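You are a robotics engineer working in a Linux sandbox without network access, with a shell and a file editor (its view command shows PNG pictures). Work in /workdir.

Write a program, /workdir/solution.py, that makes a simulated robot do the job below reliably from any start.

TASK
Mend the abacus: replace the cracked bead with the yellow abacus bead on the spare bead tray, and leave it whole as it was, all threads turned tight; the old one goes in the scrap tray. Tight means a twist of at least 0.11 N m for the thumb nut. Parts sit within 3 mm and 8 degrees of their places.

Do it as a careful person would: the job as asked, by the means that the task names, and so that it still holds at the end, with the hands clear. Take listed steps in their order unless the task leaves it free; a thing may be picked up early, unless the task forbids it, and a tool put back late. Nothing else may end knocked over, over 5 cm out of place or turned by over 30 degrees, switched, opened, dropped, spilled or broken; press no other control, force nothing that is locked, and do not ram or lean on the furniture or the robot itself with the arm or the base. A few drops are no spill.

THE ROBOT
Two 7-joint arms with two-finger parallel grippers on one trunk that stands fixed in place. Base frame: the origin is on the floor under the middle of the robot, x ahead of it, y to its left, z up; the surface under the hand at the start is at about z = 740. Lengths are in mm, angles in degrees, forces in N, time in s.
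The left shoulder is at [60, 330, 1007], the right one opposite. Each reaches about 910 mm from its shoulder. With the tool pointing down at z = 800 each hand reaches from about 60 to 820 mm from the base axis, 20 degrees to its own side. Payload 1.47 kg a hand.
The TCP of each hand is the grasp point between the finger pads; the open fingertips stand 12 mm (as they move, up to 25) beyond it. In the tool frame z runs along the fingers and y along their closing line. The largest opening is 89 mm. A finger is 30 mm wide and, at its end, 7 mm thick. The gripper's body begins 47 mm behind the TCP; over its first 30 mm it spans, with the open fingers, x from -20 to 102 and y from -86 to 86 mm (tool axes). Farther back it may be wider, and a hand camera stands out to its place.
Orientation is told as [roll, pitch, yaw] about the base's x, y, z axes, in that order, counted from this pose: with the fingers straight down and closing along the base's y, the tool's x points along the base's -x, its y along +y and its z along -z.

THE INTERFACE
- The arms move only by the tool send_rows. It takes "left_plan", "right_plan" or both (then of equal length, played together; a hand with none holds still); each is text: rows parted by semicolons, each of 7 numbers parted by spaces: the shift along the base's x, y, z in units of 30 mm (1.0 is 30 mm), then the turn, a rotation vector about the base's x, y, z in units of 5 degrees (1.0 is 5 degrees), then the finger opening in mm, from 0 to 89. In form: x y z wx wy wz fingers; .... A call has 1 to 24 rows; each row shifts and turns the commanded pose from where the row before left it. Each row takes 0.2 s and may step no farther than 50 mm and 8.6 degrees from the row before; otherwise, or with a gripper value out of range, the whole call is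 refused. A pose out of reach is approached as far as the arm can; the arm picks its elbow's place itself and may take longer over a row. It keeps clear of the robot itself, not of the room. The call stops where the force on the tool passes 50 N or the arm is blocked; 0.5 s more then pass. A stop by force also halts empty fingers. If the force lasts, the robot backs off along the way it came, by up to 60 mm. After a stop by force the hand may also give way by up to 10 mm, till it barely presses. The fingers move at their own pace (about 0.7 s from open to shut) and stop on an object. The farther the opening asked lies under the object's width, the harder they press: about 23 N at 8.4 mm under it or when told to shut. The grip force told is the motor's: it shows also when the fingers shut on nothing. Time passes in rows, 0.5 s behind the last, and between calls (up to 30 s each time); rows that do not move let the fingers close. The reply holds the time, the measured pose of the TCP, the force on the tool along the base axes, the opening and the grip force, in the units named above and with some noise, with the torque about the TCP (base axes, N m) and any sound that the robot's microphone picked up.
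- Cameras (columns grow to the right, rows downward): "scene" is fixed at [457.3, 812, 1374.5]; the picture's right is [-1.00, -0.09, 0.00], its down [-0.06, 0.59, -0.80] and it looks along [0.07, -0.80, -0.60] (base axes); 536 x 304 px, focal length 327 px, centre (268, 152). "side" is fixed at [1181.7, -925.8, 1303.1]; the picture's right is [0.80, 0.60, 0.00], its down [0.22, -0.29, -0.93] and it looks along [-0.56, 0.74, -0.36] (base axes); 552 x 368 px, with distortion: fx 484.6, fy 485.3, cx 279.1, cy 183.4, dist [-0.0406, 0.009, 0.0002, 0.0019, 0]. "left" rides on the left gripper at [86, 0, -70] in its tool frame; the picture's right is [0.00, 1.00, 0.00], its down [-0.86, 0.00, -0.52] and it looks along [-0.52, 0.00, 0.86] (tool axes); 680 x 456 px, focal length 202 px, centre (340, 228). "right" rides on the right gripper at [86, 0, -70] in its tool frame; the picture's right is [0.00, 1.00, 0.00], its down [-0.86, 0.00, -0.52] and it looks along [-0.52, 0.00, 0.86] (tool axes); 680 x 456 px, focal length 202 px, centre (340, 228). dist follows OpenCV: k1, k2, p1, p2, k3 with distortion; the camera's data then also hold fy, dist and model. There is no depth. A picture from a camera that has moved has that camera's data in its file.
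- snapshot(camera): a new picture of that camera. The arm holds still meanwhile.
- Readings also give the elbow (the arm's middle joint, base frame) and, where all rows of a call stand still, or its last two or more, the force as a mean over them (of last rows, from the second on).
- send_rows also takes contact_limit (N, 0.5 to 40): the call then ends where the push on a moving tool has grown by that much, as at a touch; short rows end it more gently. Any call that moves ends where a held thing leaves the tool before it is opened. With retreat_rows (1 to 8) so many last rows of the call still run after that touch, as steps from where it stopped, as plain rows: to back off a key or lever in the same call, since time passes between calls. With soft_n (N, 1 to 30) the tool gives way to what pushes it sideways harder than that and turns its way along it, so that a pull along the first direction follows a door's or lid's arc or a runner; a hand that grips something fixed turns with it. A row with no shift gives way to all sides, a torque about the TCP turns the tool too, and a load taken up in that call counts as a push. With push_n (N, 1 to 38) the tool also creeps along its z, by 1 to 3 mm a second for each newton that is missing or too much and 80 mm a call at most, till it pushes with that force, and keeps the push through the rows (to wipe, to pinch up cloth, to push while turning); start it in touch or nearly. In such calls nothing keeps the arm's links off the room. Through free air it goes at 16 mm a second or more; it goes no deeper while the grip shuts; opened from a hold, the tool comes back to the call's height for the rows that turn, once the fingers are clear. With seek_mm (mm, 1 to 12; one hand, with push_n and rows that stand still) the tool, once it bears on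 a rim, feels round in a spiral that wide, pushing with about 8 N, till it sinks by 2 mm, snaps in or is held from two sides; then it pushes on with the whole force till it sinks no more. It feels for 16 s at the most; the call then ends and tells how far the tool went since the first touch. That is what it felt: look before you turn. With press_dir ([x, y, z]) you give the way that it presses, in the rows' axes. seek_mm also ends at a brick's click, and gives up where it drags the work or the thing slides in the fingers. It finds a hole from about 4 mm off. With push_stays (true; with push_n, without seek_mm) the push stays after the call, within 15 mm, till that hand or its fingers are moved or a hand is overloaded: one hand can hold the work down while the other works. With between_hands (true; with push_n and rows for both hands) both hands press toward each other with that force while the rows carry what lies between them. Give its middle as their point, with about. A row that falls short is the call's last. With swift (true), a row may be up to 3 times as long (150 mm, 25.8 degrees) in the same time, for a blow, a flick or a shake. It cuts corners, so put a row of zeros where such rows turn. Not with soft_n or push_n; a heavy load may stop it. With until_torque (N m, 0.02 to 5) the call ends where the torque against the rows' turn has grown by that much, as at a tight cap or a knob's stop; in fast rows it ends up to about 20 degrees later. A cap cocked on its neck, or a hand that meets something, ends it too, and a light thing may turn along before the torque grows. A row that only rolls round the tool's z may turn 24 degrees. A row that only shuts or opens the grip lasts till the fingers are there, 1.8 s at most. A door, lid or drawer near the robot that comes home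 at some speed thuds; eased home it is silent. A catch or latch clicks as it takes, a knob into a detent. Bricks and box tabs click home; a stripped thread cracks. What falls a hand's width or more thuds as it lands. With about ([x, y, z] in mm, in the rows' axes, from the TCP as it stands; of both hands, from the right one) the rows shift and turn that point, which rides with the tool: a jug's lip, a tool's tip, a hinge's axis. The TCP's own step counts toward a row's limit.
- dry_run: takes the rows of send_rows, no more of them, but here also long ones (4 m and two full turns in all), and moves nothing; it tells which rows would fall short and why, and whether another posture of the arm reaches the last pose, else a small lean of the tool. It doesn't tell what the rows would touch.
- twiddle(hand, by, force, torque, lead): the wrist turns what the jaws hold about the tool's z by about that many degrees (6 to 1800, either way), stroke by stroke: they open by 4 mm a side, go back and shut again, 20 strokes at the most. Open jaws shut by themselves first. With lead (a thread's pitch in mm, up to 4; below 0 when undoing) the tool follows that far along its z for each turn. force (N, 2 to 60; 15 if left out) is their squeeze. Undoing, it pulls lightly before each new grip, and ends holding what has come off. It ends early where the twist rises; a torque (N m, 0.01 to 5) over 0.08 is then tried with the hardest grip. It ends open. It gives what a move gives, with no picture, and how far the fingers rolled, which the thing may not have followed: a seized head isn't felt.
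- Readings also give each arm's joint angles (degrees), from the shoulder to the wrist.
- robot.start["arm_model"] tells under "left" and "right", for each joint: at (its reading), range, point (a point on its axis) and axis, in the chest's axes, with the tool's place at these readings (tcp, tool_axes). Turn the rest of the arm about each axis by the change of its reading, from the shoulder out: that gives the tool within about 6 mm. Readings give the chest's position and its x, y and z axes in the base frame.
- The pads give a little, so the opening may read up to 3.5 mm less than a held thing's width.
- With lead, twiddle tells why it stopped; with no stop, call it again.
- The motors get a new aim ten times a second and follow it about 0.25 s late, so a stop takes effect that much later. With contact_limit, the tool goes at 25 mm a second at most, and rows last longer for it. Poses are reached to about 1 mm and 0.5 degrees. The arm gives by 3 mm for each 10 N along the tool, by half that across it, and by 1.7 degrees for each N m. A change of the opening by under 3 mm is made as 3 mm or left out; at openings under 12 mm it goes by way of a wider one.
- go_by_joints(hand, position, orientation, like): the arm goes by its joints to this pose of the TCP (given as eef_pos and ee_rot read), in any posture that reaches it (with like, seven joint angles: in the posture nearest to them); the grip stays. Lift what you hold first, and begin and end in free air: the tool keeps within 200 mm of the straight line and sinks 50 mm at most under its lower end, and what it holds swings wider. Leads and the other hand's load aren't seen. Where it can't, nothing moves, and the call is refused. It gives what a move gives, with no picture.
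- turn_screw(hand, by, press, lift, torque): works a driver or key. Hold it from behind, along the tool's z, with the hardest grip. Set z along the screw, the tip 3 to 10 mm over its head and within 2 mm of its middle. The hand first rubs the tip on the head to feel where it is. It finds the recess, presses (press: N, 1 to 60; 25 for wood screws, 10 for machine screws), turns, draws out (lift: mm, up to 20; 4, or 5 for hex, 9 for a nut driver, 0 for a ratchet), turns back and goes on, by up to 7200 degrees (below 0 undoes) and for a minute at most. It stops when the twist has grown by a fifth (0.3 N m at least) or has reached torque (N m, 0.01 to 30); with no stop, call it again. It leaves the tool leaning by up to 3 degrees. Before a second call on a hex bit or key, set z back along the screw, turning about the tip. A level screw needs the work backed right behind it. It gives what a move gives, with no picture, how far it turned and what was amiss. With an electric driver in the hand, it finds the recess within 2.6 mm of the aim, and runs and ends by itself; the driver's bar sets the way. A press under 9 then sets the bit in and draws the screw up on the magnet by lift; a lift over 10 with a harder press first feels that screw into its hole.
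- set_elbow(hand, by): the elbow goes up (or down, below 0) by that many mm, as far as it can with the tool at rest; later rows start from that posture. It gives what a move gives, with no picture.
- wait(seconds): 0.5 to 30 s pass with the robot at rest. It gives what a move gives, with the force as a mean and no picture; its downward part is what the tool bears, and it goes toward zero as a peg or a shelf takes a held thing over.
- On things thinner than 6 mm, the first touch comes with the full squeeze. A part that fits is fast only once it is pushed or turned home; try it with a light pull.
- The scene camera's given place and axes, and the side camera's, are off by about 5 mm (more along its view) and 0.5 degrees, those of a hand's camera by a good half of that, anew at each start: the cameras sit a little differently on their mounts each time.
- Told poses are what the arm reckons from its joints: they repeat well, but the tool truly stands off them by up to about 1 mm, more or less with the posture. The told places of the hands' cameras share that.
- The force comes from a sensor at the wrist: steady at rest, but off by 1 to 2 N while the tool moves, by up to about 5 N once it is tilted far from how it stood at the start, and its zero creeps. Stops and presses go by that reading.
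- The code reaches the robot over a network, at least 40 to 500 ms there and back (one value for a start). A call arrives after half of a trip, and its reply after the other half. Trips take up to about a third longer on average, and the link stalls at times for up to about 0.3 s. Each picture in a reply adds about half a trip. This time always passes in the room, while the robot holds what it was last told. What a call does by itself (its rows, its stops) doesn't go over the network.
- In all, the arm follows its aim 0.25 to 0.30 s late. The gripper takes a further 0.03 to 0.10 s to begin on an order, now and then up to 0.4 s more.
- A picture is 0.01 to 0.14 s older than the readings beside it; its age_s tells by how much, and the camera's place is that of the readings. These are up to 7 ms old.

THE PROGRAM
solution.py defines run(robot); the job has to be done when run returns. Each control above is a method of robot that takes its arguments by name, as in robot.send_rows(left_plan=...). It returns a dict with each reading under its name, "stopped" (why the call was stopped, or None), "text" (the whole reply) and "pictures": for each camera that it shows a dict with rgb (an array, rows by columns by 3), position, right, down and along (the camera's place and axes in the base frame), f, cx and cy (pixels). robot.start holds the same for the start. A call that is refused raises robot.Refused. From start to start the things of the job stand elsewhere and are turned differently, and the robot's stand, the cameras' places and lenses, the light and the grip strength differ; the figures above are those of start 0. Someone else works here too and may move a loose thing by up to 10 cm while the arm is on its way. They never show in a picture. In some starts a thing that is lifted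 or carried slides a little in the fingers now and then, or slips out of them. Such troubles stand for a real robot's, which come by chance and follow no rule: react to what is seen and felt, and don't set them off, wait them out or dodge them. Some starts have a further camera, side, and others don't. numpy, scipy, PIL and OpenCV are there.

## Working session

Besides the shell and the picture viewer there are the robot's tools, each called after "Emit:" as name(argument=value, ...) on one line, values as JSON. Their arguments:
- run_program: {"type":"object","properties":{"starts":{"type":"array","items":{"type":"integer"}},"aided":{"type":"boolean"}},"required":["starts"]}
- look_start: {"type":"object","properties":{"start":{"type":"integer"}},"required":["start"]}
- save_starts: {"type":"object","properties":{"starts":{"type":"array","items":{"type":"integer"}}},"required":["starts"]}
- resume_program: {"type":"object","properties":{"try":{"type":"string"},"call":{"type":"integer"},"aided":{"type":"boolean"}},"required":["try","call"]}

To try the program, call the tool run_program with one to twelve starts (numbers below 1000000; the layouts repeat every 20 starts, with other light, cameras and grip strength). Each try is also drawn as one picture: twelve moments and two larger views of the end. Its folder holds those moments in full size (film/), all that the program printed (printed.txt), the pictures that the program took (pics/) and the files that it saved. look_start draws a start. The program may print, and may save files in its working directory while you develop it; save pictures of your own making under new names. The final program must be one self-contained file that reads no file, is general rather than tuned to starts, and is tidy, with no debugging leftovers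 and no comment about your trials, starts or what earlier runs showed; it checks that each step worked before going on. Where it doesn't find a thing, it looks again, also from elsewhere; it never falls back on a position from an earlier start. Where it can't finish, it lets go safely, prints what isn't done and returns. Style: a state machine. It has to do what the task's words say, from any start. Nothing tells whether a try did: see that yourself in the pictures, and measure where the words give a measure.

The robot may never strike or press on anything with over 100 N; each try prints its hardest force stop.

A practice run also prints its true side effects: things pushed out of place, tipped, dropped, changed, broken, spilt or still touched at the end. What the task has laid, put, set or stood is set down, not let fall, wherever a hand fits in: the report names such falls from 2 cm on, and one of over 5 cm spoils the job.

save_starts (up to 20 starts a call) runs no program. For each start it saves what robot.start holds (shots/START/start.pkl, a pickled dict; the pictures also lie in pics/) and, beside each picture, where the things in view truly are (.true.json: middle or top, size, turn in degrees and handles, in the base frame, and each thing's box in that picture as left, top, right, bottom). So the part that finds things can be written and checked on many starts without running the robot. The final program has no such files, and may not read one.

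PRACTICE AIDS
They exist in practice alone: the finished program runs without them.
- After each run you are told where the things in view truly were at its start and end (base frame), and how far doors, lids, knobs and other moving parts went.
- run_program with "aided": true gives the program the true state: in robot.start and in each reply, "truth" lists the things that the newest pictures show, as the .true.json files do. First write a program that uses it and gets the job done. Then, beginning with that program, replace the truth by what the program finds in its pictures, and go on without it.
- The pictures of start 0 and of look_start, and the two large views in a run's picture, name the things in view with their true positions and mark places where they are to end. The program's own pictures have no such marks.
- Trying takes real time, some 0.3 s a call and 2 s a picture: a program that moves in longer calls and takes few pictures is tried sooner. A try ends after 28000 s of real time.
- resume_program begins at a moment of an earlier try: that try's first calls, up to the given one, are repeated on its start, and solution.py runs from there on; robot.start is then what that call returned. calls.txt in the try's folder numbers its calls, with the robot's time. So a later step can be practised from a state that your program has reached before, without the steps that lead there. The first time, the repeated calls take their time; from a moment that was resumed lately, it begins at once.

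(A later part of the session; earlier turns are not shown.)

View /workdir/v/a.png

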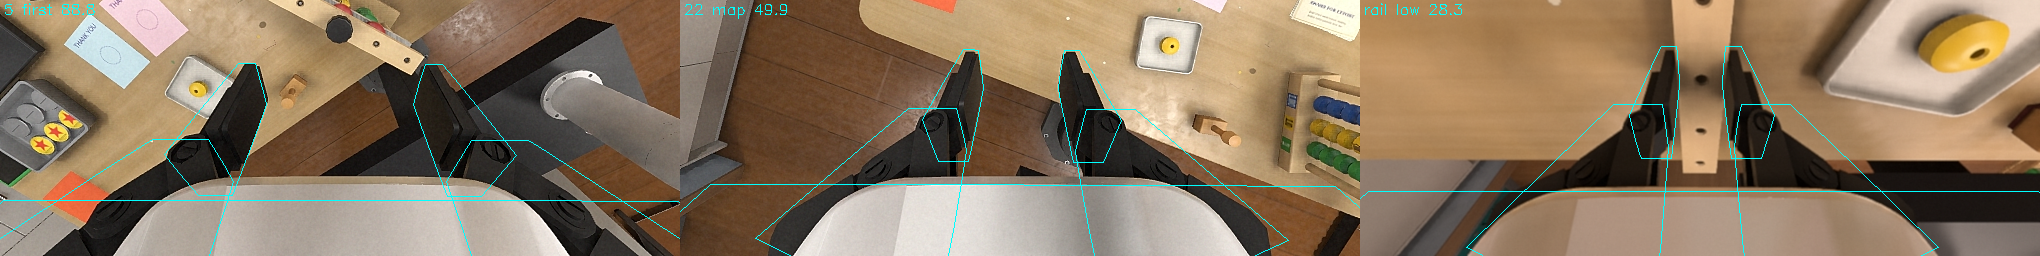

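```bash
cd /workdir && ls && wc -l src/*.py && cat src/a_geom.py src/b_view.py
```

```text
dev.py
e1.py
e2.py
e3.py
e4.py
e5.py
e6.py
e7.py
ed.py
lib0.py
m1.py
mk.sh
mont.py
ortho.py
pics
runs
shots
shots.py
solution.py
src
start0
summ.py
t1.py
t10.py
t11.py
t12.py
t2.py
t3.py
t4.py
t5.py
t6.py
t7.py
t8.py
t9.py
v
x0.py
x1.py
  183 src/a_geom.py
  273 src/b_view.py
  187 src/c_find.py
   74 src/d_parts.py
  220 src/e_arm.py
  125 src/f_bench.py
   72 src/g_plan.py
  568 src/h_job.py
   59 src/z_dev.py
 1761 total
"""Mend the abacus: take it apart, swap the cracked bead for the spare one, and put it together again.

Lengths are in mm, angles in degrees, forces in N.  The abacus has its own frame: the origin lies on the
table under the middle rod, y runs along the row of rods towards the blue beads, z points up.
"""
from collections import Counter
from copy import copy
from enum import Enum
from functools import cached_property

import cv2
import numpy as np
from scipy.spatial import ConvexHull
from scipy.spatial.transform import Rotation

TABLE = 740.0
UP = np.array([0.0, 0.0, 1.0])


# ---------------------------------------------------------------- geometry

def wrap(angle, period=360.0):
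    return (angle + period / 2) % period - period / 2


def turn(rotvec):
    return Rotation.from_rotvec(rotvec, degrees=True).as_matrix()


def towards(angle):
    return np.array([np.cos(np.radians(angle)), np.sin(np.radians(angle)), 0.0])


def bearing(vector):
    return np.degrees(np.arctan2(vector[1], vector[0]))


def at_height(point, z):
    return np.array([point[0], point[1], z], float)


def apart(a, b):
    """Distance as seen from above."""
    return float(np.hypot(a[0] - b[0], a[1] - b[1]))


class Pose:
    """A rigid placement: origin p and axes R."""

    def __init__(self, p, R=np.eye(3)):
        self.p, self.R = np.array(p, float), R

    @staticmethod
    def upright(p, yaw=0.0):
        return Pose(p, turn([0, 0, yaw]))

    def __call__(self, points):
        return np.asarray(points, float) @ self.R.T + self.p

    def __mul__(self, other):
        return Pose(self(other.p), self.R @ other.R)

    def inverse(self):
        return Pose(-self.p @ self.R, self.R.T)

    def nudged(self, step):
        """Shifted along and turned about its own axes."""
        return self * Pose(step[:3], turn(step[3:]))

    def shifted(self, vector):
        return Pose(self.p + vector, self.R)

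    @property
    def yaw(self):
        return bearing(self.R[:, 0])

    @property
    def lean(self):
        return np.degrees(np.arccos(np.clip(self.R[2, 2], -1, 1)))


# ---------------------------------------------------------------- shapes

class Solid:
    """A convex piece of a model.  Its outline is looked for by its colour, its lines by any contrast."""

    def __init__(self, corners, colour=None, lines=(), coarse=None):
        self.corners, self.colour, self.lines = np.array(corners, float), colour, list(lines)
        hull = ConvexHull(self.corners if coarse is None else coarse)
        self.planes = np.unique(hull.equations.round(5), axis=0)

    def shifted(self, vector):
        moved = copy(self)
        moved.corners, moved.lines = self.corners + vector, [line + vector for line in self.lines]
        moved.planes = self.planes - np.outer(self.planes[:, :3] @ vector, [0, 0, 0, 1])
        return moved


def circle(radius, y, z, count=36):
    angle = np.arange(count) * 2 * np.pi / count
    return np.column_stack([radius * np.cos(angle), y + radius * np.sin(angle), np.full(count, z)])


def box_corners(xs, ys, zs):
    return np.array([(x, y, z) for x in xs for y in ys for z in zs], float)


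def lathe(profile, y=0.0, z=0.0, colour='any'):
    """A round solid from (radius, height) pairs."""
    fine, coarse = (np.vstack([circle(r, y, z + h, count) for r, h in profile]) for count in (36, 12))
    return Solid(fine, colour, coarse=coarse)


def block(width, length, foot, top, holes=()):
    """A box with round holes (y, radius) in its top."""
    corners = box_corners((-width / 2, width / 2), (-length / 2, length / 2), (foot, top))
    lines = [corners[[i, i | bit]] for i in range(8) for bit in (1, 2, 4) if not i & bit]
    lines += [circle(radius, y, top, 24)[np.arange(25) % 24] for y, radius in holes]
    return Solid(corners, lines=lines)


ROD_PITCH, POST_Y = 50.0, 94.0
BEAD_HEIGHT, BAR_HEIGHT, NUT_HEIGHT = 18.0, 12.0, 25.0
BASE_TOP, BEAM_SEAT, RAIL_SEAT, ROD_TIP, THREAD_TIP = 24.0, 114.0, 158.0, 169.0, 182.0
BEAD_PROFILE = [(8, 0), (17.9, 5.2), (17.9, 12.8), (8, 18)]


def bead_shape(colour, y=0.0, z=0.0):
    return [lathe(BEAD_PROFILE, y, z, colour)]


def bar_shape(rod_hole, post_hole):
    holes = [(y, rod_hole) for y in (-ROD_PITCH, 0, ROD_PITCH)] + [(y, post_hole) for y in (-POST_Y, POST_Y)]
    return [block(28, 220, 0, BAR_HEIGHT, holes)]


def nut_shape():
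    return [lathe([(8.5, 0), (8.5, 13)]), lathe([(13.7, 13), (13.7, NUT_HEIGHT)])]


def frame_shape():
    """What is never taken off the abacus."""
    solids = [block(79.4, 219.4, 0, 22.4)]
    for y in (-POST_Y, POST_Y):
        solids.append(lathe([(8.7, BASE_TOP), (8.7, BEAM_SEAT)], y))
        solids.append(lathe([(5.4, BEAM_SEAT), (5.4, RAIL_SEAT)], y))
        solids.append(lathe([(3, RAIL_SEAT), (3, ROD_TIP - 3), (1.6, ROD_TIP - 1)], y))
    for y, colour, count, tip in ((ROD_PITCH, 'blue', 4, ROD_TIP), (0, 'yellow', 3, THREAD_TIP),
                                  (-ROD_PITCH, 'green', 4, ROD_TIP)):
        solids.append(lathe([(2.9, BASE_TOP), (2.9, tip - 2), (1.7, tip)], y))
        for level in range(count):
            solids += bead_shape(colour, y, BASE_TOP + level * BEAD_HEIGHT)
    return solids


def abacus_bounds():
    return [block(84, 224, 0, BASE_TOP + 2), block(40, 224, 0, ROD_TIP + 3), block(32, 32, 0, 198)]


def fingertip(gap):
    """How far the fingertips stand beyond the TCP."""
    return float(np.interp(gap, [0, 28, 36, 45, 50, 60, 89], [24.6, 25.2, 24.9, 23.9, 23.2, 21.4, 12.4]))


def hand_shape(gap):
    """The fingers, their links and the palm, in the tool frame."""
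    tip, half = fingertip(gap), gap / 2
    solids = [Solid(box_corners((-38, 38), (-65, 65), (-150, -52)))]
    for side in (-1, 1):
        solids.append(Solid(np.vstack([box_corners((-16, 16), (half, half + 9), (tip,)),
                                       box_corners((-16, 16), (half, half + 14), (tip - 45,))]) * [1, side, 1]))
        solids.append(Solid(np.vstack([box_corners((-16, 16), (half + 2, half + 22), (tip - 40,)),
                                       box_corners((-16, 16), (half, half + 42), (-55,))]) * [1, side, 1]))
    return solids


def hand_points(gap):
    """Points on those sides of the hand and wrist that may meet things on the table, in the tool frame."""
    tip, half = fingertip(gap), gap / 2
    rings = [((-15, 0, 15), half + 9, tip), ((-15, 15), half + 14, tip - 20), ((-16, 16), half + 22, -20),
             ((-16, 16), half + 42, -52), ((-38, 0, 38, 102), 30, -50), ((-38, 38), 65, -52), ((-38, 38), 65, -100),
             ((-48,), 30, -100), ((-50,), 35, -140), ((-55,), 35, -180), ((-60,), 35, -220)]
    return np.vstack([box_corners(xs, (-y, y), (z,)) for xs, y, z in rings])


# ---------------------------------------------------------------- pictures

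def ramp(value, low, high):
    return np.clip((value - low) / (high - low), 0, 1)


def sample(image, pixels, outside=0.0):
    flat = np.clip(pixels.reshape(-1, 2), -9, 9999).astype(np.float32)
    count = len(flat)
    flat = np.vstack([flat, np.zeros((-count % 512 or 512 * (not count), 2), np.float32)]).reshape(-1, 512, 2)
    values = cv2.remap(image, flat, None, cv2.INTER_LINEAR, borderMode=cv2.BORDER_CONSTANT, borderValue=outside)
    return values.reshape(-1, *image.shape[2:])[:count].reshape(pixels.shape[:-1] + image.shape[2:])


def hidden_by(planes, eye, points, margin):
    """Which points have this convex solid, grown by margin, between themselves and the eye."""
    start = planes[:, :3] @ eye + planes[:, 3] - np.reshape(margin, (-1, 1))
    slope = (points - eye) @ planes[:, :3].T
    slope[np.abs(slope) < 1e-9] = 1e-9
    cross = -start / slope
    enter = np.where(slope < 0, cross, 0).max(axis=1)
    leave = np.where(slope > 0, cross, 1).min(axis=1)
    return enter < np.minimum(leave, 1)


WOOD = np.array([190.0, 160.0, 117.0], np.float32)


def balanced(rgb):
    """Scaled so that the table has the same colour in every picture."""
    pixels = rgb[::3, ::3]
    r, g, b = cv2.split(pixels + 1)
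    wood = (g > 70) & (r > 1.02 * g) & (r < 1.4 * g) & (g > 1.12 * b) & (g < 1.8 * b)
    return rgb * WOOD / np.median(pixels[wood], axis=0) if wood.mean() > 0.08 else rgb


class View:
    """A picture and its camera.  That of a hand also knows the tool, and how the camera sits on its mount."""

    def __init__(self, picture, mount=np.zeros(6), tool=None, gap=89.0):
        self.rgb = cv2.GaussianBlur(np.asarray(picture['rgb'], np.float32), (0, 0), 0.6)
        if tool is not None:
            self.rgb = balanced(self.rgb)
        self.told = Pose(picture['position'], np.column_stack([picture[k] for k in ('right', 'down', 'along')]))
        self.focal = np.array([picture['f'], picture.get('fy', picture['f'])], float)
        self.centre = np.array([picture['cx'], picture['cy']], float) - 0.5
        self.dist = picture.get('dist')
        self.mount, self.tool, self.gap = mount, tool, gap
        self.colours = {}

    @property
    def camera(self):
        return self.told.nudged(self.mount)

    @cached_property
    def hand(self):
        return hand_shape(self.gap) if self.tool is not None else []

    def project(self, points, camera=None):
        """Pixels of points; what lies behind the camera lands outside the picture."""
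        local = (camera or self.camera).inverse()(points)
        plane = local[..., :2] / np.maximum(local[..., 2:], 1.0)
        seen = (local[..., 2:] > 5) & (np.abs(plane).max(axis=-1, keepdims=True) < 2.5)
        if self.dist is not None:
            k1, k2, p1, p2 = self.dist[:4]
            x, y = plane[..., 0], plane[..., 1]
            r2 = x * x + y * y
            radial = 1 + k1 * r2 + k2 * r2 * r2
            plane = np.stack([x * radial + 2 * p1 * x * y + p2 * (r2 + 2 * x * x),
                              y * radial + p1 * (r2 + 2 * y * y) + 2 * p2 * x * y], axis=-1)
        return np.where(seen, self.centre + self.focal * plane, -999.0)

    def inside(self, pixels, border=1):
        height, width = self.rgb.shape[:2]
        return (pixels.min(axis=-1) > border) & (pixels[..., 0] < width - 1 - border) \
            & (pixels[..., 1] < height - 1 - border)

    def shows(self, points, covers=()):
        """Which points are in the picture, and behind neither the hand nor the covers."""
        shown = self.inside(self.project(points), 3)
        for solids, placement in list(covers) + ([(self.hand, self.tool)] if self.hand else []):
            local, margin = placement.inverse(), 7.0 if solids is self.hand else 4.0
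            for solid in solids:
                shown[shown] = ~hidden_by(solid.planes, local(self.camera.p), local(points[shown]), margin)
        return shown

    def colour(self, name):
        """How much each pixel looks like that colour, from 0 to 1."""
        if name not in self.colours:
            r, g, b = cv2.split(self.rgb + 4)
            top, low = np.maximum(np.maximum(r, g), b), np.minimum(np.minimum(r, g), b)
            self.colours[name] = {
                'red': lambda: ramp(r / np.maximum(g, b), 1.6, 2.2),
                'green': lambda: ramp(g / np.maximum(r, b), 1.08, 1.35),
                'blue': lambda: ramp(b / np.maximum(r, g), 1.1, 1.45),
                'yellow': lambda: ramp(g / b, 1.8, 2.5) * ramp(g / r, 0.6, 0.7) * ramp(g / r, 1.1, 1.0),
                'black': lambda: ramp(top, 130, 70) * ramp(top / low, 1.9, 1.5),
                'pale': lambda: ramp(g / b, 1.25, 1.15) * ramp(top, 50, 80),
                'warm': lambda: ramp(g / b, 1.15, 1.25),
                'grey': lambda: ramp(top / low, 1.35, 1.2) * ramp(top, 40, 60) * ramp(top, 190, 165),
                'wood': lambda: ramp(np.abs(r / g - 1.16), 0.15, 0.09) * ramp(np.abs(g / b - 1.33), 0.29, 0.23)
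                * ramp(g, 50, 70),
            }[name]().astype(np.float32)
        return self.colours[name]


# ---------------------------------------------------------------- fitting models to edges

def along_line(points, pixels, spacing=3.0):
    """Evenly spaced points on a polyline, with its normals in the picture."""
    steps = np.diff(pixels, axis=0)
    lengths = np.linalg.norm(steps, axis=1) + 1e-9
    ends = np.cumsum(lengths)
    count = int(ends[-1] / spacing)
    marks = (np.arange(count) + 0.5) * ends[-1] / max(count, 1)
    i = np.searchsorted(ends, marks)
    share = 1 - (ends[i] - marks) / lengths[i]
    return points[i] + share[:, None] * (points[i + 1] - points[i]), steps[i, ::-1] * [1, -1] / lengths[i, None]


class Edges:
    """The visible edge points of a placed model, and the picture's edges that run beside them."""
    STEP = 0.5

    def __init__(self, view, shape, pose, span, covers=()):
        self.view = view
        self.points, self.normals, owners = self.outline(shape, pose)
        eye, world = view.camera.p, pose(self.points)
        self.pixels = view.project(world)
        keep = view.inside(self.pixels, 4)
        others = list(covers) + ([(view.hand, view.tool)] if view.hand else [])
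        for solids, placement in [(shape, pose)] + others:
            local = placement.inverse()
            for index, solid in enumerate(solids):
                margin = np.where(owners[keep] == index, -0.3, 0.6) if solids is shape else 1.5
                keep[keep] = ~hidden_by(solid.planes, local(eye), local(world[keep]), margin)
        self.points, self.normals, self.pixels = self.points[keep], self.normals[keep], self.pixels[keep]
        self.owners = owners[keep]
        self.offsets = np.arange(-span - 0.5, span + 0.6, self.STEP)
        self.contrast, self.strength = self.profiles(np.array([str(solid.colour) for solid in shape])[self.owners])

    def outline(self, shape, pose):
        found = [(np.zeros((0, 3)), np.zeros((0, 2)), np.zeros(0, int))]
        for index, solid in enumerate(shape):
            lines = solid.lines
            if solid.colour:
                pixels = self.view.project(pose(solid.corners))
                hull = cv2.convexHull(pixels.astype(np.float32), returnPoints=False).ravel()
                lines = [solid.corners[np.append(hull, hull[0])]] if pixels.min() > -900 else []
            for line in lines:
                if len(line) == 2:
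                    line = np.linspace(line[0], line[1], 12)
                pixels = self.view.project(pose(line))
                seen = pixels[:, 0] > -900
                if seen.sum() > 1:
                    points, normals = along_line(line[seen], pixels[seen])
                    found.append((points, normals, np.full(len(points), index)))
        return (np.concatenate(column) for column in zip(*found))

    def profiles(self, colours):
        """The contrast across each edge point, and how much it speaks for the model's edge (0 to 1)."""
        tangents = self.normals[:, ::-1] * [1, -1]
        across = lambda offsets: self.pixels[:, None] + offsets[:, None] * self.normals[:, None]
        slope = sum(sample(self.view.rgb, across(self.offsets + 0.5) + side * tangents[:, None])
                    - sample(self.view.rgb, across(self.offsets - 0.5) + side * tangents[:, None])
                    for side in (-1, 0, 1)) / 3
        contrast = np.linalg.norm(slope, axis=-1) * self.view.inside(across(self.offsets), 2)
        strength = contrast ** 2 / (contrast ** 2 + 8.0 ** 2)
        for name in set(colours) - {'any', 'None'}:
            mine, image = colours == name, self.view.colour(name)
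            drop = sample(image, across(self.offsets - 2)[mine]) - sample(image, across(self.offsets + 2)[mine])
            strength[mine] *= ramp(drop, 0.1, 0.4)
        return contrast, strength

    def moved(self, pose, camera=None):
        """How far the edge points lie off their first places, across the edges, with the model at pose."""
        return ((self.view.project(pose(self.points), camera) - self.pixels) * self.normals).sum(axis=1)

    @cached_property
    def peaks(self):
        """Offsets and strengths of the ridges of contrast."""
        left, mid, right = self.contrast[:, :-2], self.contrast[:, 1:-1], self.contrast[:, 2:]
        ridge = (mid >= left) & (mid > right)
        shift = 0.5 * (right - left) / np.where(ridge, 2 * mid - left - right, 1e9)
        sharp = mid / np.maximum(self.contrast.max(axis=1, keepdims=True), 1e-6)
        return self.offsets[1:-1] + self.STEP * shift, self.strength[:, 1:-1] * ridge * np.sqrt(sharp)

    def nearest(self, moved, width):
        """The likeliest picture edge for each point: how far off it lies, and its weight."""
        offsets, strength = self.peaks
        miss = offsets - moved[:, None]
        weight = strength / (1 + (miss / width) ** 2) ** 2
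        best = np.arange(len(moved)), weight.argmax(axis=1)
        return miss[best], weight[best]

    def agreement(self):
        """For each point, whether the picture has an edge there."""
        miss, weight = self.nearest(np.zeros(len(self.points)), 1.0)
        return (np.abs(miss) < 1.0) & (weight > 0.12)


def capture(views, shape, pose, reach, swing, covers=(), axes=(0, 1, 5)):
    """The best of all poses within reach (mm, along two axes) and swing (degrees, about one) of the given one."""
    radius = max(np.abs(solid.corners[:, :2]).max() for solid in shape)
    shifts = np.linspace(-reach, reach, 21)
    grid = np.stack(np.meshgrid(shifts, shifts, np.linspace(-swing, swing, 13 if swing else 1)), -1).reshape(-1, 3)
    score = np.zeros(len(grid))
    for view in views:
        scale = view.focal[0] / max(np.linalg.norm(view.camera.p - pose.p) - 150, 90)
        edges = Edges(view, shape, pose, int(min(30, 3 + scale * (reach + radius * np.radians(swing)))), covers)
        rates = np.array([edges.moved(pose.nudged(np.eye(6)[axis])) for axis in axes])
        offsets, strength = edges.peaks
        if not len(offsets):
            continue
        spread = max(1.5, scale * reach / 10) / Edges.STEP
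        ridges = cv2.GaussianBlur(strength.astype(np.float32), (0, 0), spread, sigmaY=1e-3)
        bins = np.rint((grid @ rates - edges.offsets[1]) / Edges.STEP).astype(int)
        score += ridges[np.arange(len(ridges)), np.clip(bins, 0, ridges.shape[1] - 1)].sum(axis=1)
    return pose.nudged(grid[score.argmax()] @ np.eye(6)[list(axes)]) if score.any() else pose


def settle(edge_sets, place, doubt, start=None, widths=(2.0, 1.5, 1.0, 0.7, 0.5, 0.5)):
    """Robust least squares over the edge points.  place(values, view) gives the model's pose and the camera's;
    doubt is the spread that the values are expected to have round zero."""
    values = np.zeros(len(doubt)) if start is None else np.array(start, float)
    free = np.flatnonzero(doubt)
    for width in widths:
        normal, gradient = np.diag(4.0 / doubt[free] ** 2), -4.0 * values[free] / doubt[free] ** 2
        for edges in edge_sets:
            moved = edges.moved(*place(values, edges.view))
            rates = np.array([edges.moved(*place(values + 0.01 * np.eye(len(values))[axis], edges.view)) - moved
                              for axis in free]) / 0.01
            miss, weight = edges.nearest(moved, width)
            normal += (rates * weight) @ rates.T
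            gradient += (rates * weight) @ miss
        values[free] += np.linalg.solve(normal, gradient)
    return values


def fit(views, shape, pose, doubt, covers=()):
    """Refine a pose that is nearly right.  Also tells what share of the model's edges the pictures show."""
    values, doubt = np.zeros(6), np.array(doubt, float)
    for span in (5, 3):
        edge_sets = [Edges(view, shape, pose.nudged(values), span, covers) for view in views]
        values = settle(edge_sets, lambda step, view: (pose.nudged(step), None), doubt, values)
    pose = pose.nudged(values)
    return pose, support(views, shape, pose, covers)


def support(views, shape, pose, covers=()):
    agree = np.concatenate([Edges(view, shape, pose, 2, covers).agreement() for view in views])
    return agree.sum() / max(len(agree), 8)


def calibrate(views, shape, pose):
    """Find how a hand's camera sits on its mount, from several views of one thing.  None if they disagree."""
    own = [fit([view], shape, capture([view], shape, pose, 8, 3), (5, 5, 3, 1, 1, 3)) for view in views]
    edge_sets = [Edges(view, shape, found, 2) for view, (found, share) in zip(views, own) if share > 0.5]
    if len(edge_sets) < 4:
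        return None
    place = lambda values, view: (pose.nudged(values[:6]), view.told.nudged(values[6:]))
    doubt = np.array([20, 20, 1, 0, 0, 10, 4, 4, 4, 0.6, 0.6, 0.6])
    values = settle(edge_sets, place, doubt, widths=(20, 10, 5, 3, 2, 1, 0.7))
    for _ in range(2):
        for view in views:
            view.mount = values[6:]
        values = settle([Edges(view, shape, pose.nudged(values[:6]), 3) for view in views], place, doubt, values)
    pose = pose.nudged(values[:6])
    if min(support([view], shape, pose) for view in views) < 0.5:
        return None
    return values[6:], pose
```

```bash
cd /workdir && cat src/c_find.py src/d_parts.py
```

```text
# ---------------------------------------------------------------- finding things

class Grid:
    """Cells on the table, as a picture whose columns follow x and whose rows follow y."""

    def __init__(self, xs, ys, cell):
        self.origin, self.cell = np.array([xs[0], ys[0]], float), cell
        self.xy = np.stack(np.meshgrid(np.arange(*xs, cell), np.arange(*ys, cell)), axis=-1).astype(float)

    @staticmethod
    def around(point, reach, cell):
        return Grid((point[0] - reach, point[0] + reach), (point[1] - reach, point[1] + reach), cell)

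    def points(self, z):
        return np.dstack([self.xy, np.full(self.xy.shape[:2], z)])

    def read(self, layer, points, outside=0.0):
        return sample(layer, (np.asarray(points)[..., :2] - self.origin) / self.cell, outside)

    def slid(self, layer, vector):
        """What the layer holds at that offset from each cell."""
        return self.read(layer, self.xy + vector[:2])

    def blurred(self, layer, width):
        return cv2.GaussianBlur(layer.astype(np.float32), (0, 0), width / self.cell)

    def ring(self, inner, outer):
        steps = np.arange(-int(outer / self.cell), int(outer / self.cell) + 1) * self.cell
        radius = np.hypot(*np.meshgrid(steps, steps))
        return ((radius >= inner) & (radius <= outer)).astype(np.uint8)

    def ring_mean(self, layer, inner, outer):
        ring = self.ring(inner, outer).astype(np.float32)
        return cv2.filter2D(layer.astype(np.float32), -1, ring / ring.sum(), borderType=cv2.BORDER_CONSTANT)

    def paint(self, layer, points, value):
        """Fill the outline of these points."""
        cells = np.rint((points[:, :2] - self.origin) / self.cell).astype(np.int32)
        cv2.fillConvexPoly(layer, cv2.convexHull(cells), value)

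    def peaks(self, score_at, yaws, least, spacing):
        """Up to four poses on the table at which the score peaks, the best first."""
        best, best_yaw = np.zeros(self.xy.shape[:2], np.float32), np.zeros(self.xy.shape[:2])
        for yaw in yaws:
            score = score_at(yaw)
            best_yaw[score > best] = yaw
            best = np.maximum(best, score)
        poses = []
        while len(poses) < 4 and best.max() > least:
            point = self.xy.reshape(-1, 2)[best.argmax()]
            poses.append(Pose.upright(at_height(point, TABLE), best_yaw.flat[best.argmax()]))
            best[np.linalg.norm(self.xy - point, axis=-1) < spacing] = 0
        return poses


def search_abacus(views):
    """Rough poses of the abacus, from its three coloured stacks of beads."""
    grid = Grid((150, 950), (-550, 550), 5.0)
    stacks = []
    for colour, levels in (('blue', (35, 60, 85)), ('yellow', (35, 50, 70)), ('green', (35, 60, 85))):
        stacks.append([grid.blurred(np.mean([sample(view.colour(colour), view.project(grid.points(TABLE + z)))
                                             for z in levels], axis=0), 7.5) for view in views])

    def score_at(yaw):
        step = towards(yaw + 90) * ROD_PITCH
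        return sum(np.cbrt(np.maximum(grid.slid(blue, step) - blue / 2, 0) * yellow
                           * np.maximum(grid.slid(green, -step) - green / 2, 0))
                   for blue, yellow, green in zip(*stacks))

    return grid.peaks(score_at, np.arange(-180, 180, 5.0), 0.12, 60)


def search_round(view, grid, covers, colour, radius, height):
    """Rough places of a round thing of that colour."""
    points = grid.points(TABLE + height)
    layer = sample(view.colour(colour), view.project(points)) * view.shows(points, covers)
    score = grid.ring_mean(layer, 0, radius) - 2 * grid.ring_mean(layer, 1.5 * radius, 2 * radius)
    return grid.peaks(lambda yaw: score, [0.0], 0.45, 1.6 * radius)


def search_bar(view, grid, covers, colour):
    """Rough poses of a bar of that colour, from its five dark holes, which also match a hole or two further on."""
    points = grid.points(TABLE + BAR_HEIGHT)
    pixels, shown = view.project(points), view.shows(points, covers)
    light = sample(view.rgb, pixels).mean(axis=-1)
    holes = grid.blurred(ramp(light / (cv2.erode(light, grid.ring(9, 11)) + 1), 0.97, 0.85) * shown, 1.2)
    face = grid.ring_mean(sample(view.colour(colour), pixels) * shown, 0, 8)

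    def score_at(yaw):
        along = towards(yaw + 90)
        return np.mean([grid.slid(holes, y * along) for y in (-POST_Y, -ROD_PITCH, 0, ROD_PITCH, POST_Y)], axis=0) \
            * np.mean([grid.slid(face - holes, y * along) for y in (-72, -25, 25, 72)], axis=0)

    return [pose.nudged([0, slip, 0, 0, 0, 0]) for pose in grid.peaks(score_at, np.arange(-90, 90, 2.5), 0.3, 70)[:2]
            for slip in (0, -47, 47, -94, 94)]


def search_scrap_tray(view, covers):
    """The middle of the plain grey tray that stands free on the table, or None."""
    grid = Grid.around(view.camera.p, 1.1 * (view.camera.p[2] - TABLE), 3.0)
    points = grid.points(TABLE + 15)
    pixels, shown = view.project(points), view.shows(points, covers)
    grey, wood = (sample(view.colour(colour), pixels) * shown for colour in ('grey', 'wood'))
    light, wood_around = sample(view.rgb, pixels)[..., 1], grid.ring_mean(wood, 90, 110)
    shade = grid.ring_mean(light, 0, 60) * wood_around / (grid.ring_mean(light * wood, 90, 110) + 1)
    free = wood_around > 0.55 * grid.ring_mean(shown, 90, 110)
    score = grid.ring_mean(grey, 0, 66) * (shade > 0.55) * (shade < 1.0) * free
    found = [pose.p for pose in grid.peaks(lambda yaw: score, [0.0], 0.7, 100)
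             if grid.read(grid.ring_mean(shown, 0, 80), pose.p) > 0.97]
    return found[0] if found else None


class TableMap:
    """How high things stand on the table, as far as the hands' cameras tell."""
    LOW, TALL, ABACUS = 30, 75, 198

    def __init__(self):
        self.grid = Grid((150, 1050), (-750, 1000), 4.0)
        self.height = np.full(self.grid.xy.shape[:2], self.TALL, np.uint8)
        self.votes_for_table = np.zeros(self.height.shape)

    def update(self, view, abacus, covers, parts):
        """Enter what a view shows; the abacus and the known parts are left out."""
        points = self.grid.points(TABLE)
        near = np.linalg.norm(self.grid.xy - view.camera.p[:2], axis=-1) < 1.2 * (view.camera.p[2] - TABLE)
        shown, open_air = np.zeros_like(near), np.zeros_like(near)
        shown[near] = view.shows(points[near], covers)
        shown = cv2.erode(shown.astype(np.uint8), np.ones((5, 5))) > 0
        open_air[shown] = view.shows(points[shown], parts)
        pixels = view.project(points)
        light = self.grid.blurred(np.log(sample(view.rgb, pixels) + 6), 2.5)
        edge = np.hypot(*(cv2.Sobel(light, -1, *order) for order in ((1, 0), (0, 1)))).max(axis=-1) > 0.8
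        foreign = sample(view.colour('wood'), pixels) < 0.5
        tall = cv2.morphologyEx((foreign & (sample(view.colour('pale'), pixels) < 0.5)).astype(np.uint8),
                                cv2.MORPH_OPEN, np.ones((3, 3))) > 0
        busy = (edge | foreign) & ~(cv2.dilate((shown & ~open_air).astype(np.uint8), np.ones((5, 5))) > 0)
        _, labels, sizes, _ = cv2.connectedComponentsWithStats(busy.astype(np.uint8))
        busy &= sizes[labels, cv2.CC_STAT_AREA] > 25
        self.height[shown] = (busy * np.where(tall, self.TALL, self.LOW))[shown]
        self.votes_for_table[shown] += np.where(busy, -2, 1)[shown]
        self.grid.paint(self.height, abacus(box_corners((-56, 56), (-126, 126), (0,))), 0)

    def table_top(self):
        """The outline of the wide stretches of bare wood."""
        bare = cv2.morphologyEx((self.votes_for_table > 0).astype(np.uint8), cv2.MORPH_OPEN, np.ones((13, 13)))
        _, labels, sizes, _ = cv2.connectedComponentsWithStats(bare)
        wide = (bare > 0) & (sizes[labels, cv2.CC_STAT_AREA] > 1500)
        top = np.zeros_like(self.height)
        if wide.any():
            self.grid.paint(top, self.grid.xy[wide], 1)
        return top

    def room(self, abacus, outlines, tray=None):
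        """The free space between the things seen, the abacus and the outlines; a tray at that point is left out."""
        grid, top = self.grid, self.table_top()
        height = self.height * cv2.erode(top, np.ones((5, 5)))
        if tray is not None:
            height[(np.linalg.norm(grid.xy - tray[:2], axis=-1) < 95) & (height == self.LOW)] = 0
        for outline in outlines:
            grid.paint(height, outline, self.LOW)
        if abacus is not None:
            grid.paint(height, abacus(box_corners((-46, 46), (-118, 118), (0,))), self.ABACUS)
        distance = lambda free: cv2.distanceTransform(free.astype(np.uint8), cv2.DIST_L2, 5) * grid.cell
        return Room(grid, distance(top), {level: distance(height < level)
                                          for level in (self.LOW, self.TALL, self.ABACUS)})


class Room:
    """Distances to the table's edge, and to the things that reach each level."""

    def __init__(self, grid, to_edge, to_things):
        self.grid, self.to_edge, self.to_things = grid, to_edge, to_things

    def clearance(self, points, places):
        """For each place, how far these points, set down there, stay from all things that reach their height."""
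        least = np.full(len(places), 99.0)
        for level, distance in self.to_things.items():
            low = points[points[:, 2] < level + 6]
            if len(low):
                least = np.minimum(least, self.grid.read(distance, places[:, None] + low, 99.0).min(axis=1))
        return least

    def inland(self, points, places):
        """For each place, how far these points stay from the table's edge."""
        return self.grid.read(self.to_edge, places[:, None] + points).min(axis=1)


# ---------------------------------------------------------------- the parts

class Place(Enum):
    ABACUS, HAND, TABLE, SCRAP_TRAY, UNKNOWN = range(5)


class Part:
    """A loose part.  Its frame has the origin in the middle of its foot; the fingers close along its x."""
    tilt, overhang, swing = 0.0, 0.0, 0.0
    turns = (90.0, -90.0)

    def __init__(self, name, shape, colour, y, z, place=Place.ABACUS):
        self.name, self.shape, self.colour, self.place = name, shape, colour, place
        self.seat = np.array([0.0, y, z])
        self.pose = None      # where it was last known to lie
        self.in_hand = None   # its pose in the tool frame
        self.spot = None      # the place on the table that is kept for it
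        self.turn = None      # the hand's heading against the abacus when it was taken off

    @property
    def seat_opening(self):
        return self.opening

    def tcp(self, foot, heading):
        """Where the TCP has to be to grip it."""
        return foot + self.grip_height * UP - self.overhang * towards(heading)

    def hand_around(self, heading):
        """The open hand's points, from the part's foot."""
        return Pose(self.tcp(np.zeros(3), heading), tool_axes(heading, self.tilt))(hand_points(self.opening))

    def outline(self, pose):
        """The room that it takes on the table."""
        return pose(circle(24, 0, 0, 12))

    def headings(self, pose):
        """The headings with which it can be taken from the table, and what speaks against each."""
        return [(heading, 0) for heading in np.arange(-180.0, 180.0, 15.0)]


class Nut(Part):
    width, opening, grip_height = 27.6, 44.0, 31.0

    def search(self, view, grid, covers):
        return search_round(view, grid, covers, self.colour, 14, 19)


class Bead(Part):
    width, opening, grip_height = 35.0, 52.0, 28.0

    def search(self, view, grid, covers):
        return search_round(view, grid, covers, self.colour, 18, 9)


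class LowBead(Bead):
    """It sits so far down its rod that the hand has to lean, with the fingers between the neighbouring beads."""
    tilt, overhang, grip_height, seat_opening = 35.0, 4.6, 31.1, 41.7
    turns = (0.0, 180.0)


class Bar(Part):
    width, opening, grip_height, swing = 28.0, 46.0, 27.0, 4.0

    def search(self, view, grid, covers):
        return search_bar(view, grid, covers, self.colour)

    def outline(self, pose):
        return pose(np.vstack([box_corners((-14, 14), np.linspace(-110, 110, 15), (0,)),
                               box_corners((-30, 30), (-15, 15), (0,))]))

    def headings(self, pose):
        return [(pose.yaw + 90, 0), (pose.yaw - 90, 15)]
```

```bash
cd /workdir && cat src/e_arm.py src/f_bench.py
```

```text
# ---------------------------------------------------------------- the arms

class Setback(Exception):
    """A step went wrong; it may be tried again."""


class Slipped(Setback):
    """The held part has left the fingers."""


SHOULDERS = {'left': np.array([60.0, 330.0, 1007.0]), 'right': np.array([60.0, -330.0, 1007.0])}
TRAVEL = TABLE + 245
REACH_MARGIN = 12.0
WRIST_RANGE = 150.0


def tool_axes(heading, tilt=0.0):
    """The hand's camera sits on the side of the heading; tilt leans the fingertips that way."""
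    return turn([0, 0, heading]) @ turn([0, -tilt, 0]) @ np.diag([1.0, -1.0, -1.0])


def spare_reach(side, point, heading=0.0, tilt=0.0):
    """How much farther the arm could stretch with its TCP there."""
    axis = tool_axes(heading, tilt)[:, 2]
    wrist = np.asarray(point) - 247 * axis - SHOULDERS[side]
    along = wrist @ axis
    across = np.linalg.norm(wrist - along[..., None] * axis, axis=-1)
    return 649 - np.hypot(along, across - 76)


class Link:
    """The robot and its newest readings."""

    def __init__(self, robot):
        self.robot, self.readings = robot, dict(robot.start)

    def call(self, control, **arguments):
        try:
            reply = getattr(self.robot, control)(**arguments)
        except self.robot.Refused as refusal:
            raise Setback(f'{control} was refused: {refusal}')
        self.readings.update(reply)
        return reply


class Arm:
    """One arm.  Rows are relative, so it keeps track of the pose that the robot was last told: its aim."""

    def __init__(self, link, side):
        self.link, self.side, self.outward = link, side, np.sign(SHOULDERS[side][1])
        self.grip, self.load_width = 89.0, None
        self.mount, self.calibrated = np.zeros(6), False
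        self.aim = self.pose

    def read(self, name):
        return np.array(self.link.readings[f'{self.side}_{name}'], float)

    @property
    def pose(self):
        axes = Rotation.from_euler('xyz', self.read('ee_rot'), degrees=True).as_matrix()
        return Pose(self.read('eef_pos'), axes @ np.diag([-1.0, 1.0, -1.0]))

    @property
    def gap(self):
        return float(self.read('finger_gap'))

    @property
    def heading(self):
        """Not wrapped: it tells how far the wrist is wound."""
        wound = self.facing(self.aim.p) + self.read('joint angles')[6] * self.outward
        return wound + wrap(bearing(self.aim.R[:, 1]) + 90 - wound)

    @property
    def tilt(self):
        return np.degrees(np.arcsin(self.aim.R[2, 0]))

    def facing(self, point):
        return bearing(np.asarray(point) - SHOULDERS[self.side])

    def unwound(self, heading, point):
        """That heading, as the wrist best takes it at that point."""
        return self.facing(point) + wrap(heading - self.facing(point))

    def reaches(self, point, heading=0.0, tilt=0.0):
        return spare_reach(self.side, point, heading, tilt) > REACH_MARGIN

    def within_reach(self, point, heading, tilt=0.0):
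        """That point, or the nearest one towards the shoulder that the arm reaches."""
        point = np.array(point, float)
        for _ in range(4):
            point -= max(REACH_MARGIN - spare_reach(self.side, point, heading, tilt), 0) * towards(self.facing(point))
        return point

    def send(self, rows, **options):
        """Send rows of shift, turn and opening; tells why they were stopped, or None."""
        plan = ';'.join(' '.join(f'{value:.5f}' for value in (*(shift / 30), *(rotvec / 5), grip))
                        for shift, rotvec, grip in rows)
        stopped = self.link.call('send_rows', **{f'{self.side}_plan': plan}, **options)['stopped']
        if self.load_width and self.gap < self.load_width - 5:
            self.aim, self.load_width = self.pose, None
            raise Slipped('the part slipped out of the fingers')
        return stopped

    def drive(self, point=None, heading=None, tilt=None, step=35.0, **options):
        """Send a move that is straight as far as the arm's reach allows; tells why it was stopped, or None."""
        start, angles = self.aim, np.array([self.heading, self.tilt])
        shift = np.zeros(3) if point is None else np.asarray(point, float) - start.p
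        swing = np.array([0 if heading is None else heading - angles[0], 0 if tilt is None else tilt - angles[1]])
        count = int(np.ceil(max(1, np.linalg.norm(shift) / step, np.linalg.norm(swing) / 8)))
        poses = [start]
        for share in np.arange(1, count + 1) / count:
            place, lean = start.p + share * shift, angles + share * swing
            poses.append(Pose(self.within_reach(place, *lean) if share < 1 and place[2] > TRAVEL - 20 else place,
                              tool_axes(*lean) if swing.any() else start.R))
        rows = [(b.p - a.p, Rotation.from_matrix(b.R @ a.R.T).as_rotvec(degrees=True), self.grip)
                for a, b in zip(poses, poses[1:])]
        for first in range(0, count, 24):
            stopped = self.send(rows[first:first + 24], **options)
            if stopped:
                self.aim = self.pose
                if "row's line" in stopped and shift.any() and not swing.any():
                    self.aim = start.shifted(shift * ((self.pose.p - start.p) @ shift) / (shift @ shift))
                return stopped
        self.aim = poses[-1]
        return None

    def move(self, point=None, heading=None, tilt=None, step=35.0):
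        """A move through free air, which has to arrive."""
        stopped = self.drive(point, heading, tilt, step)
        miss = self.pose.p - self.aim.p
        twist = Rotation.from_matrix(self.pose.R @ self.aim.R.T).as_rotvec(degrees=True)
        if stopped or np.linalg.norm(miss) > 3 or np.linalg.norm(twist) > 2:
            self.aim = self.pose
            raise Setback(f'the {self.side} arm did not get there: {stopped or "out of reach"}')
        self.aim = Pose(self.aim.p + 0.3 * miss, turn(0.3 * twist) @ self.aim.R)

    def feel(self, point, limit=3.0, step=4.5):
        """A slow move that ends at a touch; tells whether it touched."""
        touched = self.drive(point, step=step, contact_limit=limit) is not None
        if not touched and np.linalg.norm(self.pose.p - self.aim.p) > 4:
            self.aim = self.pose
            raise Setback(f'the {self.side} arm fell short')
        return touched

    def slide(self, point, step=4.5):
        """A slow move that goes on past a light rub; tells whether it arrived."""
        return any(not self.feel(point, limit, step) for limit in (3.0, 3.5, 4.0))

    def roll(self, angle, rise=0.0, step=23.9, **options):
        """Turn the hand about the vertical, anticlockwise as seen from above; tells whether it was stopped."""
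        count = int(np.ceil(abs(angle) / step))
        rows = [(rise / count * UP, angle / count * UP, self.grip)] * count
        if abs(rise) > 1:
            rows = [(rise * UP, 0 * UP, self.grip)] + [(0 * UP, *row[1:]) for row in rows]
        stopped = self.send(rows, **options)
        self.aim = Pose(self.aim.p + rise * UP, turn(angle * UP) @ self.aim.R)
        if stopped or options:
            self.aim = self.pose
        return stopped is not None

    def fingers(self, opening):
        self.load_width = None
        if opening != self.grip:
            self.grip = float(opening)
            self.send([(np.zeros(3), np.zeros(3), self.grip)])

    def grasp(self, width):
        self.fingers(0)
        if abs(self.gap - width) > 3:
            raise Setback(f'the fingers shut to {self.gap:.0f} mm instead of {width:.0f}')
        self.load_width = width

    def rise(self, height=TRAVEL):
        if self.aim.p[2] < height - 3:
            self.move(self.within_reach(at_height(self.aim.p, height), self.heading, self.tilt))

    def travel(self, point, heading, tilt=0.0):
        """Go to a point by way of a height that clears the abacus."""
        if apart(point, self.aim.p) > 12 or abs(heading - self.heading) > 6 or abs(tilt - self.tilt) > 4:
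            self.rise()
            if abs(self.read('joint angles')[2]) > 70:
                self.square_up(point)
            self.move(self.within_reach(at_height(point, max(TRAVEL, point[2])), heading, tilt), heading, tilt)
        if np.linalg.norm(self.aim.p - point) > 1 or abs(heading - self.heading) + abs(tilt - self.tilt) > 0.5:
            self.move(point, heading, tilt)

    def square_up(self, point):
        """Take the posture with the elbow above the line from the shoulder to the hand."""
        self.rise(1070)
        facing = self.facing(point)
        point = self.within_reach(at_height(point, 1070), facing) - 30 * towards(facing)
        self.link.call('go_by_joints', hand=self.side, position=point.tolist(), orientation=[0, 0, wrap(facing + 180)],
                       like=[-facing * self.outward, 20, 0, 90, 0, 70, 0])
        self.aim = self.pose

    def rest(self):
        """Get out of the other arm's way."""
        point = np.array([390, 500 * self.outward, 1070])
        self.rise(1070)
        self.move(point, np.clip(self.heading, self.facing(point) - 140, self.facing(point) + 140), 0.0)

    def look(self):
        picture = self.link.call('snapshot', camera=self.side)['pictures'][self.side]
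        return View(picture, self.mount, self.pose, self.gap)

    def look_from(self, point, heading, tilt):
        self.travel(self.within_reach(point, heading, tilt), heading, tilt)
        return self.look()

    def look_over(self, point, heading, tilt):
        """A look at a place on the table from above, with the fingers not in the way."""
        return self.look_from(at_height(point, TRAVEL) - (20 + 3 * tilt) * towards(heading), heading, tilt)

    def look_around(self):
        """Views that together show all of the table within this arm's reach."""
        for x, y in ((520, -170), (500, 120), (500, 380), (480, 600)):
            point = np.array([x, y * self.outward, 1060.0])
            yield self.look_from(point, 0.7 * self.facing(point), 25)


# ---------------------------------------------------------------- what is known of the bench

NUT_SEAT, THREAD_LENGTH, TRAY_FLOOR = RAIL_SEAT + BAR_HEIGHT, 6.5, 4.0
CLEAR_OF_RODS = THREAD_TIP + 8


class Bench:
    """Where everything is, kept up to date from the pictures."""

    def __init__(self):
        low_seat = BASE_TOP + 3 * BEAD_HEIGHT
        self.nut = Nut('thumb nut', nut_shape(), 'black', 0, NUT_SEAT)
        self.rail = Bar('top rail', bar_shape(3.6, 3.6), 'warm', 0, RAIL_SEAT)
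        self.beam = Bar('beam', bar_shape(4.3, 7), 'pale', 0, BEAM_SEAT)
        reds = [Bead(f'{name} red bead', bead_shape('red'), 'red', y, BEAM_SEAT + BAR_HEIGHT)
                for name, y in (('first', ROD_PITCH), ('second', 0), ('third', -ROD_PITCH))]
        self.cracked = LowBead('cracked bead', bead_shape('yellow'), 'yellow', 0, low_seat)
        self.spare = LowBead('spare bead', bead_shape('yellow'), 'yellow', 0, low_seat, Place.UNKNOWN)
        self.upper_parts = [self.nut, self.rail, *reds, self.beam]
        self.parts = self.upper_parts + [self.cracked, self.spare]
        self.frame, self.bounds = frame_shape(), abacus_bounds()
        self.abacus = self.scrap_tray = None
        self.map = TableMap()

    def at(self, *places):
        return [part for part in self.parts if part.place in places]

    @property
    def held(self):
        return next(iter(self.at(Place.HAND)), None)

    def seat(self, part, height=None):
        return self.abacus(part.seat if height is None else at_height(part.seat, height))

    def abacus_shape(self, without=None):
        return self.frame + [solid.shifted(part.seat) for part in self.at(Place.ABACUS) if part is not without
                             for solid in part.shape]

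    def load(self, view):
        return [(part.shape, view.tool * part.in_hand) for part in self.at(Place.HAND)]

    def lying(self, without=None):
        return [(part.shape, part.pose) for part in self.at(Place.TABLE, Place.SCRAP_TRAY) if part is not without]

    def chart(self, view):
        self.map.update(view, self.abacus, [(self.bounds, self.abacus)] + self.load(view), self.lying())

    def room(self, part=None, tray=None, abacus=True):
        """The free space for that part, with the places kept for the others taken."""
        outlines = [other.outline(other.pose if other.place is Place.TABLE else other.spot) for other in self.parts
                    if other is not part and (other.place is Place.TABLE or other.spot is not None)]
        if tray is None and self.scrap_tray is not None:
            outlines.append(self.scrap_tray + circle(60, 0, 0, 12))
        return self.map.room(self.abacus if abacus else None, outlines, tray)

    def measure_abacus(self, views, rough=None):
        """Bring the abacus's pose up to date; tells whether the newest view shows it near the place expected."""
        shape, covers = self.abacus_shape(), self.load(views[-1])
        start = Pose.upright(at_height((rough or self.abacus).p, TABLE), (rough or self.abacus).yaw)
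        for searches in ([] if rough else [[(4, 2)]]) + [[(25, 7), (6, 2)]]:
            pose = start
            for reach, swing in searches:
                pose = capture(views[-1:], shape, pose, reach, swing, covers)
            pose, share = fit(views[-1:], shape, pose, (5, 5, 1, 0, 0, 3), covers)
            if share > 0.6:
                self.abacus = pose
                return True
        return False

    def measure_held(self, view):
        """Bring the held part's pose in the hand up to date; tells whether the view shows it there."""
        part = self.held
        pose, doubt = view.tool * part.in_hand, (1, 3, 2, 1 + part.swing, 0, part.swing / 4)
        found = fit([view], part.shape, pose, doubt)
        if found[1] < 0.8:
            for reach in (5, 12):
                other = fit([view], part.shape, capture([view], part.shape, pose, reach, part.swing * reach / 5,
                                                        axes=(1, 2, 3)), doubt)
                found = other if other[1] > found[1] + 0.1 else found
        if found[1] > 0.45:
            part.in_hand = view.tool.inverse() * found[0]
        return found[1] > 0.45

    def refine(self, part, view, pose, reach=6):
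        """The exact pose of a part that lies near that one, and how well the view shows it."""
        covers = [(self.bounds, self.abacus)]
        pose = capture([view], part.shape, pose, reach, part.swing, covers)
        return fit([view], part.shape, pose, (3, 3, 0.5, 0, 0, part.swing), covers)

    def sight(self, part, view, centre, reach):
        """Look for a part on the table round that point; tells whether it was found."""
        covers = [(self.bounds, self.abacus)] + self.load(view) + self.lying(without=part)
        found = []
        for rough in part.search(view, Grid.around(centre, reach, 2.0), covers):
            if part.pose is not None and apart(rough.p, part.pose.p) < 10:
                rough.p[2] = part.pose.p[2]
            elif part.pose is None:
                rough.p[2] += TRAY_FLOOR
            pose, share = self.refine(part, view, rough)
            if share > 0.68:
                found.append((share - apart(pose.p, centre) / 5000, pose))
        if found:
            pose = max(found, key=lambda candidate: candidate[0])[1]
            yaw = pose.yaw if part.pose is None else part.pose.yaw + wrap(pose.yaw - part.pose.yaw, 180)
            part.pose, part.place = Pose.upright(pose.p, yaw), Place.TABLE
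        return bool(found)

    def sight_scrap_tray(self, view):
        found = search_scrap_tray(view, [(self.bounds, self.abacus)] + self.load(view))
        if found is not None:
            self.scrap_tray = found
        return found is not None

    def height_over_seat(self, part, view):
        """How far above its seat the view shows the part, or None if it is not there."""
        covers = [(self.abacus_shape(without=part), self.abacus)]
        heights = np.arange(-3.0, 5.1, 0.5)
        edge_sets = [Edges(view, part.shape, Pose(self.seat(part) + z * UP, self.abacus.R), 2, covers) for z in heights]
        scores = [edges.nearest(np.zeros(len(edges.points)), 1.0)[1].sum() / max(len(edges.points), 8)
                  for edges in edge_sets]
        best = int(np.argmax(scores))
        agree = edge_sets[best].agreement()
        return float(heights[best]) if agree.sum() > 0.5 * max(len(agree), 8) else None
```

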